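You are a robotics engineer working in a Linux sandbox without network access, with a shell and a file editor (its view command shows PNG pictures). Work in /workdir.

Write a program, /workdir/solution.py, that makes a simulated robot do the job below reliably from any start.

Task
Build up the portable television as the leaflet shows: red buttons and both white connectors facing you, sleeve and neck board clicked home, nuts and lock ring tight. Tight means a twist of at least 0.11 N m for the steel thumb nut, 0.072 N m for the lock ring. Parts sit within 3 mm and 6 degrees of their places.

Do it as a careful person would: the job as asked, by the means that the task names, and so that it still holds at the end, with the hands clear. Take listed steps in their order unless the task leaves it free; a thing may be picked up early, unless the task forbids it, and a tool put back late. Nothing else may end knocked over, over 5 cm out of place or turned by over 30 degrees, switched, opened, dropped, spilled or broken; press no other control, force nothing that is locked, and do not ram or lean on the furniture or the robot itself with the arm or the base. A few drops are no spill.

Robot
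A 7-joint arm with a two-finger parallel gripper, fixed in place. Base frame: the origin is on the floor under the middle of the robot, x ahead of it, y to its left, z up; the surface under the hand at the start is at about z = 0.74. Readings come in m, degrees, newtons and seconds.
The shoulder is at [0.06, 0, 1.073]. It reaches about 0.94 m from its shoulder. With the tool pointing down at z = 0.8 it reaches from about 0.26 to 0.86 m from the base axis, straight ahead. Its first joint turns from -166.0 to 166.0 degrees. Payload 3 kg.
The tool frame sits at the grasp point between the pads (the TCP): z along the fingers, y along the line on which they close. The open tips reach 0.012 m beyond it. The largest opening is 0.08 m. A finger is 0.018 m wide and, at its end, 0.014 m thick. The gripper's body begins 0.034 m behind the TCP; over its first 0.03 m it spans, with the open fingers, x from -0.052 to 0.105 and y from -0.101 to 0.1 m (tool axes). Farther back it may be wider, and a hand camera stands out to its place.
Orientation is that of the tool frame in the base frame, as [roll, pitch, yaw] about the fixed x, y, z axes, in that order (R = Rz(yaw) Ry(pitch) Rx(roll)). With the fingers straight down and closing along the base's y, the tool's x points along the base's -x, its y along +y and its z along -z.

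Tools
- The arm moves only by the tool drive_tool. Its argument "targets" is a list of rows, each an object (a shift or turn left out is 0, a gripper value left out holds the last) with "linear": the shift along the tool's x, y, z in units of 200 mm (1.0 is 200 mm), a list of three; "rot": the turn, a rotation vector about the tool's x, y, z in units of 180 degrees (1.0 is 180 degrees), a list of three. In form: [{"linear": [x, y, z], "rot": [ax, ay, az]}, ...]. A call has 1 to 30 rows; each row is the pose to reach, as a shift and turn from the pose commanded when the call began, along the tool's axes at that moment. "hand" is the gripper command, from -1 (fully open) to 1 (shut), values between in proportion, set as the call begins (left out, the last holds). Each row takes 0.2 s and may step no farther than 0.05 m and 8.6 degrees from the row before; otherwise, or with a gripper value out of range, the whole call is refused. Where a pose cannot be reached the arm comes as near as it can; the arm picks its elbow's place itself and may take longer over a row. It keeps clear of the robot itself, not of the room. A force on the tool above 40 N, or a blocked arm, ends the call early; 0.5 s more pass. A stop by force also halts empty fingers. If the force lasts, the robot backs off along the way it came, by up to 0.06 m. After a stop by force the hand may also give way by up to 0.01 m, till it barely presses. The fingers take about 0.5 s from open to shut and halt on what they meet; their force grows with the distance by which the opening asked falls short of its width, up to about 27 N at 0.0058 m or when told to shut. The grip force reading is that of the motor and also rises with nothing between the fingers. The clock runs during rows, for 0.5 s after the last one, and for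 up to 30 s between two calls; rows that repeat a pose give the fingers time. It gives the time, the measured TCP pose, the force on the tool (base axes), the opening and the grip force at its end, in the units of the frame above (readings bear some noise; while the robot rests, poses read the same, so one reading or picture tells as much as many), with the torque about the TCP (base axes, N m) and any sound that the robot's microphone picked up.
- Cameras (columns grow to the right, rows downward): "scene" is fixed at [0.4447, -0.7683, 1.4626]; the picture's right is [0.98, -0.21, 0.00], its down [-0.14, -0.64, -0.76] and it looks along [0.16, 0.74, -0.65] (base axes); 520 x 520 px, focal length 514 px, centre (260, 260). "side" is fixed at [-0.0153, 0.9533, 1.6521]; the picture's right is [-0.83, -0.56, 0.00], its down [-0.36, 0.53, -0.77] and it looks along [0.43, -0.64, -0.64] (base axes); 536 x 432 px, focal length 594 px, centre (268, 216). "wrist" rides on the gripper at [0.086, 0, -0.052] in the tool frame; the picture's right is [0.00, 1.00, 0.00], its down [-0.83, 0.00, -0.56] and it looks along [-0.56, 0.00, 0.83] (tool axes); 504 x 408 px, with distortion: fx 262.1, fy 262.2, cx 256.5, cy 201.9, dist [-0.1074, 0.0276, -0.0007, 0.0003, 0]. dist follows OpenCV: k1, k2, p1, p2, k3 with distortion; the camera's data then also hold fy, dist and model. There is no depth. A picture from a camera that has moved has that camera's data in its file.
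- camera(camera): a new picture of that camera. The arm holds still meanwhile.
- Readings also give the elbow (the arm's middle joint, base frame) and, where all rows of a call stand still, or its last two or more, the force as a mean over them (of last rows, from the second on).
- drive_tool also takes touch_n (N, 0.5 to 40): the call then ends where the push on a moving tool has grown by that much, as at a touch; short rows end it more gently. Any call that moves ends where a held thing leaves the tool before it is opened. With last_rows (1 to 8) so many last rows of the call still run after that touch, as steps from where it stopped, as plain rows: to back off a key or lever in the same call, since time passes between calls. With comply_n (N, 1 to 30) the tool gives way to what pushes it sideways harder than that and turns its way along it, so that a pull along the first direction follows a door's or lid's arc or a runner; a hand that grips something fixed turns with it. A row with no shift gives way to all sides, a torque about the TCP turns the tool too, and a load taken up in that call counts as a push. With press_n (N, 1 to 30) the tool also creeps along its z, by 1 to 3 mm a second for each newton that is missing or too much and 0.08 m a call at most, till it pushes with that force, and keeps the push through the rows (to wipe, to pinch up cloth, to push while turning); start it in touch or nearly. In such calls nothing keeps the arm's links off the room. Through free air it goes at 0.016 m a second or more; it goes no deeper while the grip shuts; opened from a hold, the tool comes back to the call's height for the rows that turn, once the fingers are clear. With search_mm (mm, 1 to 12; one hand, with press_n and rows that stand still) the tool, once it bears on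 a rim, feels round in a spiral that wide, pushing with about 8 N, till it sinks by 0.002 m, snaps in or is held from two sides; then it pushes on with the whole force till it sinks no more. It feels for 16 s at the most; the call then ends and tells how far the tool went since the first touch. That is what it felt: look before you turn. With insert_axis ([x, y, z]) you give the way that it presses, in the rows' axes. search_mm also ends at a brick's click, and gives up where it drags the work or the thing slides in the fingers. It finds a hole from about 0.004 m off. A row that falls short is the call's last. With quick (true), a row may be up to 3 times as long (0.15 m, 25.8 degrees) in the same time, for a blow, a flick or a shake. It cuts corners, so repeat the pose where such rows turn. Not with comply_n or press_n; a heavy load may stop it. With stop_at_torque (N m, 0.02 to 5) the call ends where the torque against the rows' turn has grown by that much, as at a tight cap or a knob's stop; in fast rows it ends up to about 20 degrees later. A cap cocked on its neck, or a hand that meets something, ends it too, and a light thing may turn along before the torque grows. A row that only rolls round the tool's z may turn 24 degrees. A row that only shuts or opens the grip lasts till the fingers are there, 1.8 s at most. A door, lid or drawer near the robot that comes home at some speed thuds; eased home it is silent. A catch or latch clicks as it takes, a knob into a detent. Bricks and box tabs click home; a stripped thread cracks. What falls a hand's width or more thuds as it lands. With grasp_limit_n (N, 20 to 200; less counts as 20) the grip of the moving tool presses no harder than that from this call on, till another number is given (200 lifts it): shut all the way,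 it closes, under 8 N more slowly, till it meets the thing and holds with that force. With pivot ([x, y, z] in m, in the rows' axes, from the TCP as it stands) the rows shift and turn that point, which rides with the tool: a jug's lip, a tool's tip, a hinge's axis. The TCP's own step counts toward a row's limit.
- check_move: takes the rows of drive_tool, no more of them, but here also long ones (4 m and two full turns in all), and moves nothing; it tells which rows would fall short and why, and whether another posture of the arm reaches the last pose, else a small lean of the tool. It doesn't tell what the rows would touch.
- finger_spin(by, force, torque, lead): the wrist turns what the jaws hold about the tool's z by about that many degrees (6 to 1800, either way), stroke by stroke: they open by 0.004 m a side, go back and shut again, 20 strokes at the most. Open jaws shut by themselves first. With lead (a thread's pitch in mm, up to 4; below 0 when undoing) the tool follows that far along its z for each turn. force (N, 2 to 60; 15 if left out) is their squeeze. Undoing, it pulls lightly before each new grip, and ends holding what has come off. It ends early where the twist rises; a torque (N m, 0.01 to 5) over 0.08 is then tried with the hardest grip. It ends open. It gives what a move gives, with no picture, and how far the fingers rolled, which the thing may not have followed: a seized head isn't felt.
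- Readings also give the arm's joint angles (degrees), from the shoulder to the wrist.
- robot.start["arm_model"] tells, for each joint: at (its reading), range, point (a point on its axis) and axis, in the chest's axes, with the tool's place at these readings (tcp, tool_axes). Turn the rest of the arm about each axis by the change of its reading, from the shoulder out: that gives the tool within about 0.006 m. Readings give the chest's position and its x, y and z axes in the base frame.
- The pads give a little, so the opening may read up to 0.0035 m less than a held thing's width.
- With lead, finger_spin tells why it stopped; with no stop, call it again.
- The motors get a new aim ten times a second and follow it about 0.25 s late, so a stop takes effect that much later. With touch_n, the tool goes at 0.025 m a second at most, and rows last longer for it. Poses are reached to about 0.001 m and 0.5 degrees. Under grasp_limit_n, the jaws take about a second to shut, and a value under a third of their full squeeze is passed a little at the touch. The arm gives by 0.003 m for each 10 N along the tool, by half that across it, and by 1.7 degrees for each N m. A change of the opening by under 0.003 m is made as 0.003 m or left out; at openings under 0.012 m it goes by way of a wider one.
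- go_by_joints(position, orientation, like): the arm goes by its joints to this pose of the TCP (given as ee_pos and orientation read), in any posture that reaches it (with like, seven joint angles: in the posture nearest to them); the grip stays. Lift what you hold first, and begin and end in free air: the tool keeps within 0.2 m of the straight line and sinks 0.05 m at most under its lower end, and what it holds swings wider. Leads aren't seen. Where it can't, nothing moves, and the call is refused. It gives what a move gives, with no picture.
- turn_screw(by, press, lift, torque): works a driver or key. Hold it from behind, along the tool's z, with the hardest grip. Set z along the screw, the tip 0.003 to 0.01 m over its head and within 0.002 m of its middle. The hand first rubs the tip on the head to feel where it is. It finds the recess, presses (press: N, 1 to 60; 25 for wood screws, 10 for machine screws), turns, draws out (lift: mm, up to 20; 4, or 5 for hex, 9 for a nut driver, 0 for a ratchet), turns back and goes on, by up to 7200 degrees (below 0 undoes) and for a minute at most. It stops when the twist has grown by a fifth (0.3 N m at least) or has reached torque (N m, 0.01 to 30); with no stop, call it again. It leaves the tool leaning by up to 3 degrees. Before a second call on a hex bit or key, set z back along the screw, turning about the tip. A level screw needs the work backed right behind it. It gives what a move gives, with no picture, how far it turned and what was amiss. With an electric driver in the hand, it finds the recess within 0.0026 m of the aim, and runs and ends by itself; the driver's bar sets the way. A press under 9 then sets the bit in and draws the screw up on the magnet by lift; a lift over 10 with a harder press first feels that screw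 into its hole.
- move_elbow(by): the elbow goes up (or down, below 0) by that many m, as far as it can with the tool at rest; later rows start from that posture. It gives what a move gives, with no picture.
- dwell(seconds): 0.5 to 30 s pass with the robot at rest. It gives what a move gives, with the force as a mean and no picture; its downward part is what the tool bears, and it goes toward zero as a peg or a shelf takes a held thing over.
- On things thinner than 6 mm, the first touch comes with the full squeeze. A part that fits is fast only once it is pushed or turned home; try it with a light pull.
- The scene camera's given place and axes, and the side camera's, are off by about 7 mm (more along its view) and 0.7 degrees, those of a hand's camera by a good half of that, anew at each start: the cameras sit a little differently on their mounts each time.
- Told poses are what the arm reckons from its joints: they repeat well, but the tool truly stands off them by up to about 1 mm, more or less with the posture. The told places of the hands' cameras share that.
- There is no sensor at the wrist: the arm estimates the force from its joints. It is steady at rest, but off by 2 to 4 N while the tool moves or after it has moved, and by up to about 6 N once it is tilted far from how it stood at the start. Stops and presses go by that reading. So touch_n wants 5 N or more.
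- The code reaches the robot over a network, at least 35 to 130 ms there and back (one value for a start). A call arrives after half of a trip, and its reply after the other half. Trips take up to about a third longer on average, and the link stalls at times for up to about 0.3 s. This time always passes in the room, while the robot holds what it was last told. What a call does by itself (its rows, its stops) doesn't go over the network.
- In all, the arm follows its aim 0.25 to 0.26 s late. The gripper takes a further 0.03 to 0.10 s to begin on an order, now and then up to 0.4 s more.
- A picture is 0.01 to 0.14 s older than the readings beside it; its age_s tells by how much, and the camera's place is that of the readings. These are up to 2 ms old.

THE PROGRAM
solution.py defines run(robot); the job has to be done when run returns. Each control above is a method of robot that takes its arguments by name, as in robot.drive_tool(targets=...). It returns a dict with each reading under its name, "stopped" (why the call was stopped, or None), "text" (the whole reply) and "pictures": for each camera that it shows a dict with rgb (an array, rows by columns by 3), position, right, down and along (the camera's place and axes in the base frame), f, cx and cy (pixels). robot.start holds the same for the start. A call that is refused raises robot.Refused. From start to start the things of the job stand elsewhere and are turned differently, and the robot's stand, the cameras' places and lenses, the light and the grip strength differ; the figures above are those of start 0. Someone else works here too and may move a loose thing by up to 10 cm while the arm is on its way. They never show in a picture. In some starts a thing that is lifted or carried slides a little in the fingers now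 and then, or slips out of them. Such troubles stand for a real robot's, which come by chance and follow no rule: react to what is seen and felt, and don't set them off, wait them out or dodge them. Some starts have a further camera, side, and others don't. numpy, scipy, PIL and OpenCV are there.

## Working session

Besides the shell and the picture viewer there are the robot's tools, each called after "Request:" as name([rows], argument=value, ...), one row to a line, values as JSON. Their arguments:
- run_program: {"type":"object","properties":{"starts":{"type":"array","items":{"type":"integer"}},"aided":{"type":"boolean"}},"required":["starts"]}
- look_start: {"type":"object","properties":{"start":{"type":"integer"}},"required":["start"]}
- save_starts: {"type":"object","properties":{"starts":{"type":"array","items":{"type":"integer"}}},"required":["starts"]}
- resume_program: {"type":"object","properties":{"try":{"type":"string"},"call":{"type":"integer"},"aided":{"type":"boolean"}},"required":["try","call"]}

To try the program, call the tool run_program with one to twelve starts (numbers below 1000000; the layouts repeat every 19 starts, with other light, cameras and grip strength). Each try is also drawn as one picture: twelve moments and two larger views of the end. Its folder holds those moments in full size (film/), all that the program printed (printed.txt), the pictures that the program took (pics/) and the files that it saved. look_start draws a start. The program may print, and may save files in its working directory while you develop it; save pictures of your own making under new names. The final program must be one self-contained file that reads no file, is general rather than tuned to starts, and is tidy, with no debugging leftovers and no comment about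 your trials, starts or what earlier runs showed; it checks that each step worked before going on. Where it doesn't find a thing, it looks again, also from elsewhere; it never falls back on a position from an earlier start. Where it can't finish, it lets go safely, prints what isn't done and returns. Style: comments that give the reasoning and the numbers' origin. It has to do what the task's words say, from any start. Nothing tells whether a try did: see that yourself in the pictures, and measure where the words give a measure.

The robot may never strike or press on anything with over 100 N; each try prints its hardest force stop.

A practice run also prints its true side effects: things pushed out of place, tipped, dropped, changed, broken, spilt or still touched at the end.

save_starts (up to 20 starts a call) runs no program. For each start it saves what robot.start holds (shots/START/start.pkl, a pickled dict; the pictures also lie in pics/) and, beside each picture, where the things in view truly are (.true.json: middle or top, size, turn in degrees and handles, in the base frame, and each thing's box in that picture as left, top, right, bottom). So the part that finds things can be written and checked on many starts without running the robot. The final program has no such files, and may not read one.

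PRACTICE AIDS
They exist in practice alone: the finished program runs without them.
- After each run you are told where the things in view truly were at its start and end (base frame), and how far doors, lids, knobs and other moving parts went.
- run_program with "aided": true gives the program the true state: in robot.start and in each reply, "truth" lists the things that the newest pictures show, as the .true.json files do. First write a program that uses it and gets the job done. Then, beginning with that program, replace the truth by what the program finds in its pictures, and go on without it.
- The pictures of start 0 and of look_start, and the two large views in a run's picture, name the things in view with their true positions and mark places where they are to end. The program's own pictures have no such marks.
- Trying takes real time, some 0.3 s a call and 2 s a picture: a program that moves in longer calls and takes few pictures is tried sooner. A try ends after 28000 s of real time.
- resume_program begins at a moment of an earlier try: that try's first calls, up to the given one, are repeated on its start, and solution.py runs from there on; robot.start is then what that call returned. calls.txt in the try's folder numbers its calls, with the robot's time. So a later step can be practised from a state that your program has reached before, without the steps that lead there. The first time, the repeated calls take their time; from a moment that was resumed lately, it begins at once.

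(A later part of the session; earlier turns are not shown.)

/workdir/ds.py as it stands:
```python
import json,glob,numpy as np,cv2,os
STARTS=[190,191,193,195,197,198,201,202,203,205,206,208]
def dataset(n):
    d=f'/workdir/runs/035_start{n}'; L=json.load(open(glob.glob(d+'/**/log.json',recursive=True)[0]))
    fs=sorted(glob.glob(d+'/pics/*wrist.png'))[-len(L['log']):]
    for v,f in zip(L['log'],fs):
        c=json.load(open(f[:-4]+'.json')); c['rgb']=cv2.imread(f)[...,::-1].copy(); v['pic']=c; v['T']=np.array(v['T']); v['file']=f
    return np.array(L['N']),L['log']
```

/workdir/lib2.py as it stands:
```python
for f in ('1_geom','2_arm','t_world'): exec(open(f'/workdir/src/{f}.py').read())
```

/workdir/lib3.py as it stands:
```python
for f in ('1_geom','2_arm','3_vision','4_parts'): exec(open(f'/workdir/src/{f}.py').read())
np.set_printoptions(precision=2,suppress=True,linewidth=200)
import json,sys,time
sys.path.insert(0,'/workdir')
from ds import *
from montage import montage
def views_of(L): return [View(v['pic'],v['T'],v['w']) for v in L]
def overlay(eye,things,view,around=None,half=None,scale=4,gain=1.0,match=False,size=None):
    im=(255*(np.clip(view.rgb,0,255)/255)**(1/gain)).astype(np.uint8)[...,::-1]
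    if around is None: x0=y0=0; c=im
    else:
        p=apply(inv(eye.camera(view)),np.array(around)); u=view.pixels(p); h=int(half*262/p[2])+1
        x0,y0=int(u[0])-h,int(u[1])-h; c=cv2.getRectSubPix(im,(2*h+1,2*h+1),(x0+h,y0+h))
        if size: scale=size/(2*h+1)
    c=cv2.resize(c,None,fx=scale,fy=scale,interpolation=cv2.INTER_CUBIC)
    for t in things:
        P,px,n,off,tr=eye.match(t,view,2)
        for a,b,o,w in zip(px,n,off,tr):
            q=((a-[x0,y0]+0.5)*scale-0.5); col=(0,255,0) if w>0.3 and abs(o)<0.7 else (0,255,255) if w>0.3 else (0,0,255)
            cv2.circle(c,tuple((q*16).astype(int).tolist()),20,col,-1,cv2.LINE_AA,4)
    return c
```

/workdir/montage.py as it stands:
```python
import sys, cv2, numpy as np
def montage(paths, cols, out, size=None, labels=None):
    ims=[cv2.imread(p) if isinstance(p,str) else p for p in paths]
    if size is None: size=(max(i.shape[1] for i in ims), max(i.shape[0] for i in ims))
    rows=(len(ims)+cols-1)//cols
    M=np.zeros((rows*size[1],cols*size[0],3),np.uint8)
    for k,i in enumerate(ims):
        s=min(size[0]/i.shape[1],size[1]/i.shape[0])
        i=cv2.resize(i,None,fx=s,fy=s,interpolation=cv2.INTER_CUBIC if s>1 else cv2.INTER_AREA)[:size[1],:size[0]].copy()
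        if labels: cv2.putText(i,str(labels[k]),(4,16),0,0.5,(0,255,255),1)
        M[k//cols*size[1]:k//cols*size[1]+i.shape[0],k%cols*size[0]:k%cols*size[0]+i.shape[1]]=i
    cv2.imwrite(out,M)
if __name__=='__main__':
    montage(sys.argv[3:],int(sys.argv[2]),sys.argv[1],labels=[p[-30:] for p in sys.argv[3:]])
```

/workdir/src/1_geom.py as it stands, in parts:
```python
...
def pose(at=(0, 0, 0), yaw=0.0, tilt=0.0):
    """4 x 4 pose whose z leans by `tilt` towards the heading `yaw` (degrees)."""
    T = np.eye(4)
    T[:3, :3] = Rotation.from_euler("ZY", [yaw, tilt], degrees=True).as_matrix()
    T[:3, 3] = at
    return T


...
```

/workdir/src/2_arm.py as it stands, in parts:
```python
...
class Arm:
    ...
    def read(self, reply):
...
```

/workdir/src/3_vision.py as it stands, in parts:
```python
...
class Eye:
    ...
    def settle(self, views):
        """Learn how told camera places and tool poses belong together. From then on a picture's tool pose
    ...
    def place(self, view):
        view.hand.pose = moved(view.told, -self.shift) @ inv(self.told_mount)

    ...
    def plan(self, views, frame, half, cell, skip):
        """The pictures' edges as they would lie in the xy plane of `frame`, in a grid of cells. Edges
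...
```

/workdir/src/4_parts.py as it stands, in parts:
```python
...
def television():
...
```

View /workdir/tmp/o.png

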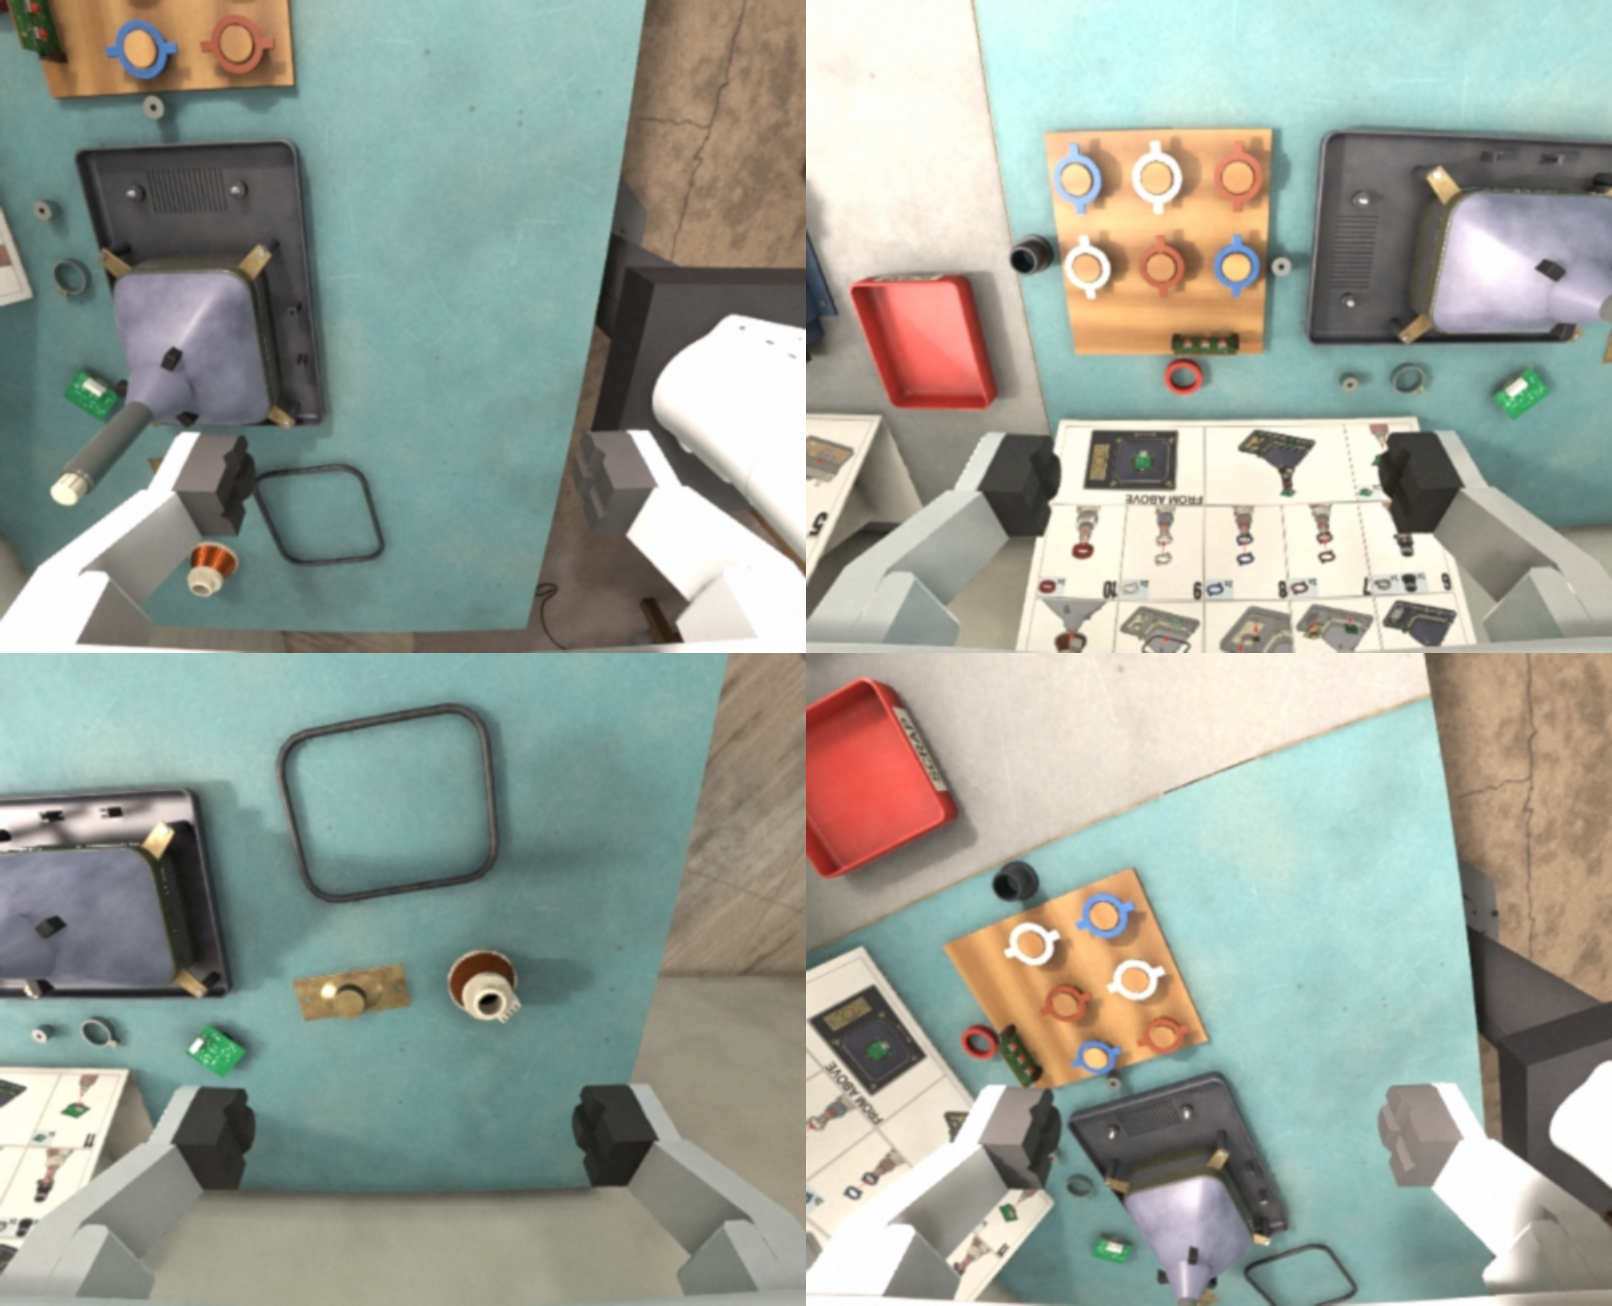

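```bash
cd /workdir; cat > tmp/leaf.py <<'E'
exec(open('/workdir/lib3.py').read())
n=int(sys.argv[1]); N,L=dataset(n); V=views_of(L[:14]); T=television(); e=Eye([T]); e.settle(V[:10]); [e.place(v) for v in V]
T.pose=pose((N[0],N[1],TABLE)); e.fit(T,V[:10],(5,5,0,0,0,1),spans=(10,7,5,3,2),mount=(4,4,4,.5,.5,.5))
best=[]
for x in np.arange(0.19,0.225,0.003):
  for t in range(54,72,2):
    F=T.pose@pose((x,-0.25,0),0,-t)@pose((0.16,0,0)); E=e.plan(V,F,(70,90),0.002,None); best.append((float((E**2).sum()),round(x,3),t))
best.sort(reverse=True); print(best[:5]); _,x,t=best[0]
F=T.pose@pose((x,-0.25,0),0,-t)@pose((0.16,0,0)); E=e.plan(V,F,(220,260),0.001,None)
c=E[...,0].mean(0); print('cols',[(i-220+160,round(c[i],2)) for i in range(1,len(c)-1) if c[i]>0.15 and c[i]>=c[i-1] and c[i]>=c[i+1]])
c=-E[60:380,:,0].mean(1); print('rows',[(i-260,round(c[i],2)) for i in range(1,len(c)-1) if c[i]>0.15 and c[i]>=c[i-1] and c[i]>=c[i+1]])
im=np.dstack([E[...,0].clip(0),(-E[...,0]).clip(0),abs(E[...,1])])*255
out=[im]
for z in (0.02,0.03,0.04):
    E=e.plan(V,T.pose@pose((0.1,-0.6,z)),(130,260),0.001,None); out.append(np.dstack([E[...,0].clip(0),(-E[...,0]).clip(0),abs(E[...,1])])*255)
cv2.imwrite('tmp/o.png',np.hstack(out).astype(np.uint8))
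for z in np.arange(0.02,0.05,0.003):
    E=e.plan(V,T.pose@pose((0.1,-0.6,z)),(110,90),0.001,None); c=E[50:130,:,0].mean(0); r=-E[:,50:170,0].mean(1); print(round(z,3),c[:110].argmax()-110,c[:110].max().round(2),c[110:].argmax(),c[110:].max().round(2),'|',r[:90].argmax()-90,r[:90].max().round(2),r[90:].argmax(),r[90:].max().round(2))
E
python3 tmp/leaf.py 201
```

```text
[(7953.85595703125, np.float64(0.193), 60), (7733.55810546875, np.float64(0.19), 58), (7659.33935546875, np.float64(0.196), 60), (7539.6923828125, np.float64(0.199), 62), (7412.908203125, np.float64(0.19), 60)]
cols [(8, np.float32(0.72)), (18, np.float32(0.43)), (103, np.float32(0.45)), (172, np.float32(0.2)), (192, np.float32(0.55)), (202, np.float32(0.19))]
rows [(-102, np.float32(0.28)), (-21, np.float32(0.16)), (57, np.float32(0.31))]
0.02 -76 0.74 72 0.65 | -58 0.47 66 0.58
0.023 -78 0.76 71 0.66 | -56 0.58 65 0.66
0.026 -79 0.77 69 0.67 | -52 0.63 67 0.76
0.029 -80 0.77 67 0.67 | -47 0.64 69 0.78
0.032 -81 0.75 66 0.67 | -46 0.63 72 0.75
0.035 -82 0.69 65 0.64 | -43 0.59 74 0.67
0.038 -83 0.59 64 0.6 | -38 0.52 82 0.53
0.041 -85 0.49 63 0.55 | -33 0.47 87 0.47
0.044 -87 0.42 61 0.51 | -31 0.42 87 0.38
0.047 -89 0.35 60 0.45 | -28 0.38 88 0.29
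```

View /workdir/tmp/o.png

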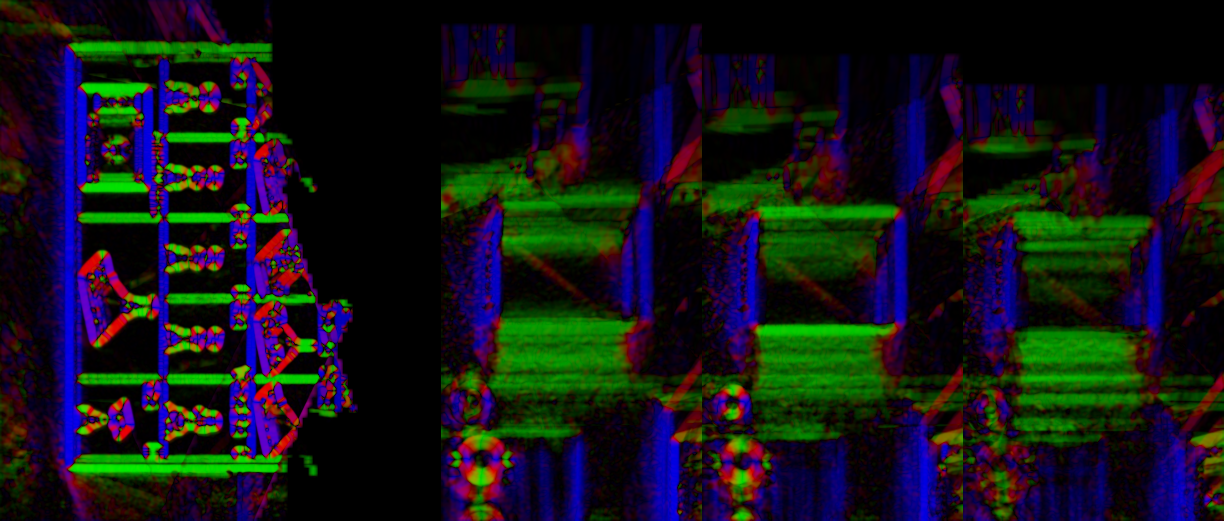

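```bash
cd /workdir
ls runs | sed 's/_start.*//' | uniq | tr '\n' ' '; echo; cat $(ls -d runs/017_* | head -1)/solution.py | tail -25; echo; tail -22 $(ls -d runs/029_* | head -1)/solution.py; echo; tail -22 $(ls -d runs/030_* | head -1)/solution.py; cat $(ls -d runs/030_* | head -1)/printed.txt | tail -8 | cut -c1-420
```

```text
002 003 004 006 007 008 009 010 011 012 013 014 015 016 017 018 019 020 021 022 023 024 025 026 027 028 029 030 031 032 033 034 035 
exec(open('/workdir/lib2.py').read())
N=np.array([0.625,-0.08,0])
def run(robot):
    a=Arm(robot); world(a,N); a.fingers(0.026)
    for x,mid,ends in ((-0.049,70,(150,-10)),(0.049,110,(190,30))):
        for z in (0.771,):
            p=N+[x,-0.145,z]; T=tool_pose(p,mid)
            for e in ends:
                a.travel(raised(T,0.0),tool_pose(p,e)); print(a.q)
                a.line(tool_pose(p,e),turn=4,stop_at_torque=0.4,touch_n=6); show(a,'turn'); print(a.q,a.hand_room(a.pose[None],0.026),a.arm_room(a.q))
                a.aim=a.pose; a.line(T)
    a.line(raised(T,0.05))
    robot.camera(camera='wrist')
    # loop
    L=get(a,'loop'); goal=pose(N+[0,0,0.78],-90); best=[]
    for sx,sy,flip in itertools.product((-1,1),(-1,1),(0,180)):
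        g=tool_pose((sx*0.05,sy*0.074,0.007),0 if sx>0 else 180,30)
        A,B=L.pose@g,goal@pose(yaw=flip)@g
        qa,qb=a.posture(raised(A,0.05),A),a.posture(raised(B,0.22),raised(B,0.02))
        print(sx,sy,flip,A[:3,3],B[:3,3],qa,qb,a.hand_room(np.array([A,B,raised(B,0.01),raised(B,0.02),raised(B,0.1),raised(B,0.15)]),0.02,[L]))

exec(open('/workdir/lib2.py').read())
def rings(a):
    print('   ',[(t['name'][:4],t['yaw'],t['foot_top_z'][0]) for t in a.robot.camera(camera='wrist')['truth'] if 'ring' in t['name']])
def run(robot):
    a=Arm(robot); rings(a)
    P=lambda y: tool_pose(N+[0,0,0.9505],y)
    a.line(P(0),opening=0.05)
    for k in range(8):
        a.line(P(60),turn=20); a.fingers(0,grasp_limit_n=20); 
        for y in (20,-20):
            a.line(P(y),turn=8); show(a,'t'); print(a.text.split('torque: ')[1][:20]); rings(a)
        a.fingers(0.05)
        if k>=4: break

def rings(a):
    print('   ',[(t['yaw'],t['foot_top_z'][0]) for t in a.robot.camera(camera='wrist')['truth'] if 'lock' in t['name'] or 'six' in t['name'] or 'yoke' in t['name']])
def run(robot):
    a=Arm(robot); rings(a)
    P=lambda y: tool_pose(N+[0,0,0.951],y)
    a.line(P(0),opening=0.05)
    for k in range(2):
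        a.line(P(75),turn=23); a.line(P(-75),turn=23,wait=4,opening=0,grasp_limit_n=20); rings(a); a.fingers(0.05)
    for t in (0.04,0.07,0.1,0.13,0.16,0.2,0.3):
        a.line(P(60),turn=23,opening=0.05)
        r=robot.finger_spin(by=100,force=10,torque=t); a.read(r); a.aim=a.pose; show(a,'spin %.2f'%t); rings(a)
    a.line(raised(a.aim,0.05)); world(a,N); a.things=[t for t in a.things if 'ring' not in t.name]
    B=get(a,'neck board')
    for tilt in (0,10,-10):
        try: g=pick(a,B,V(15,(90,270),tilt),0.07,[pose(N+[0,0,0.961],-90)]); break
        except Trouble as e: print(e)
    T=g@inv(a.grasp); a.travel(raised(T,0.04),T); tell(a,'neck board')
    a.line(raised(T,0.016)); a.line(raised(T,-0.003),touch_n=6); show(a,'board down'); tell(a,'neck board')
    for k in range(6):
        if 'heard' in a.text: break
        a.line(raised(a.aim,-0.002)); show(a,'push'); tell(a,'neck board')
        if a.force[2]>25: break
push time: 350.8 [ 0.6248 -0.0798  0.9787] yaw -0.3 F [-2.7  0.1  5.7] w 0.0508 ['stops so far: 1, the hardest at 40 N']
   TRUTH neck board [0.625, -0.08, 0.975] -90.0 0 [0.963, 0.986]
push time: 351.7 [ 0.6248 -0.0798  0.9786] yaw -0.3 F [-4.   0.5  9.5] w 0.0508 ['stops so far: 1, the hardest at 40 N']
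   TRUTH neck board [0.625, -0.08, 0.974] -90.0 0 [0.963, 0.986]
push time: 352.6 [ 0.6248 -0.0798  0.9785] yaw -0.3 F [-5.3  0.6 13.4] w 0.0508 ['stops so far: 1, the hardest at 40 N']
   TRUTH neck board [0.625, -0.08, 0.974] -90.0 0 [0.963, 0.986]
push time: 353.4 [ 0.6245 -0.0798  0.9775] yaw -0.3 F [-7.7  1.1 17.1] w 0.0508 ['heard: snap', 'stops so far: 1, the hardest at 40 N']
   TRUTH neck board [0.625, -0.08, 0.973] -90.0 0 [0.962, 0.985]
```

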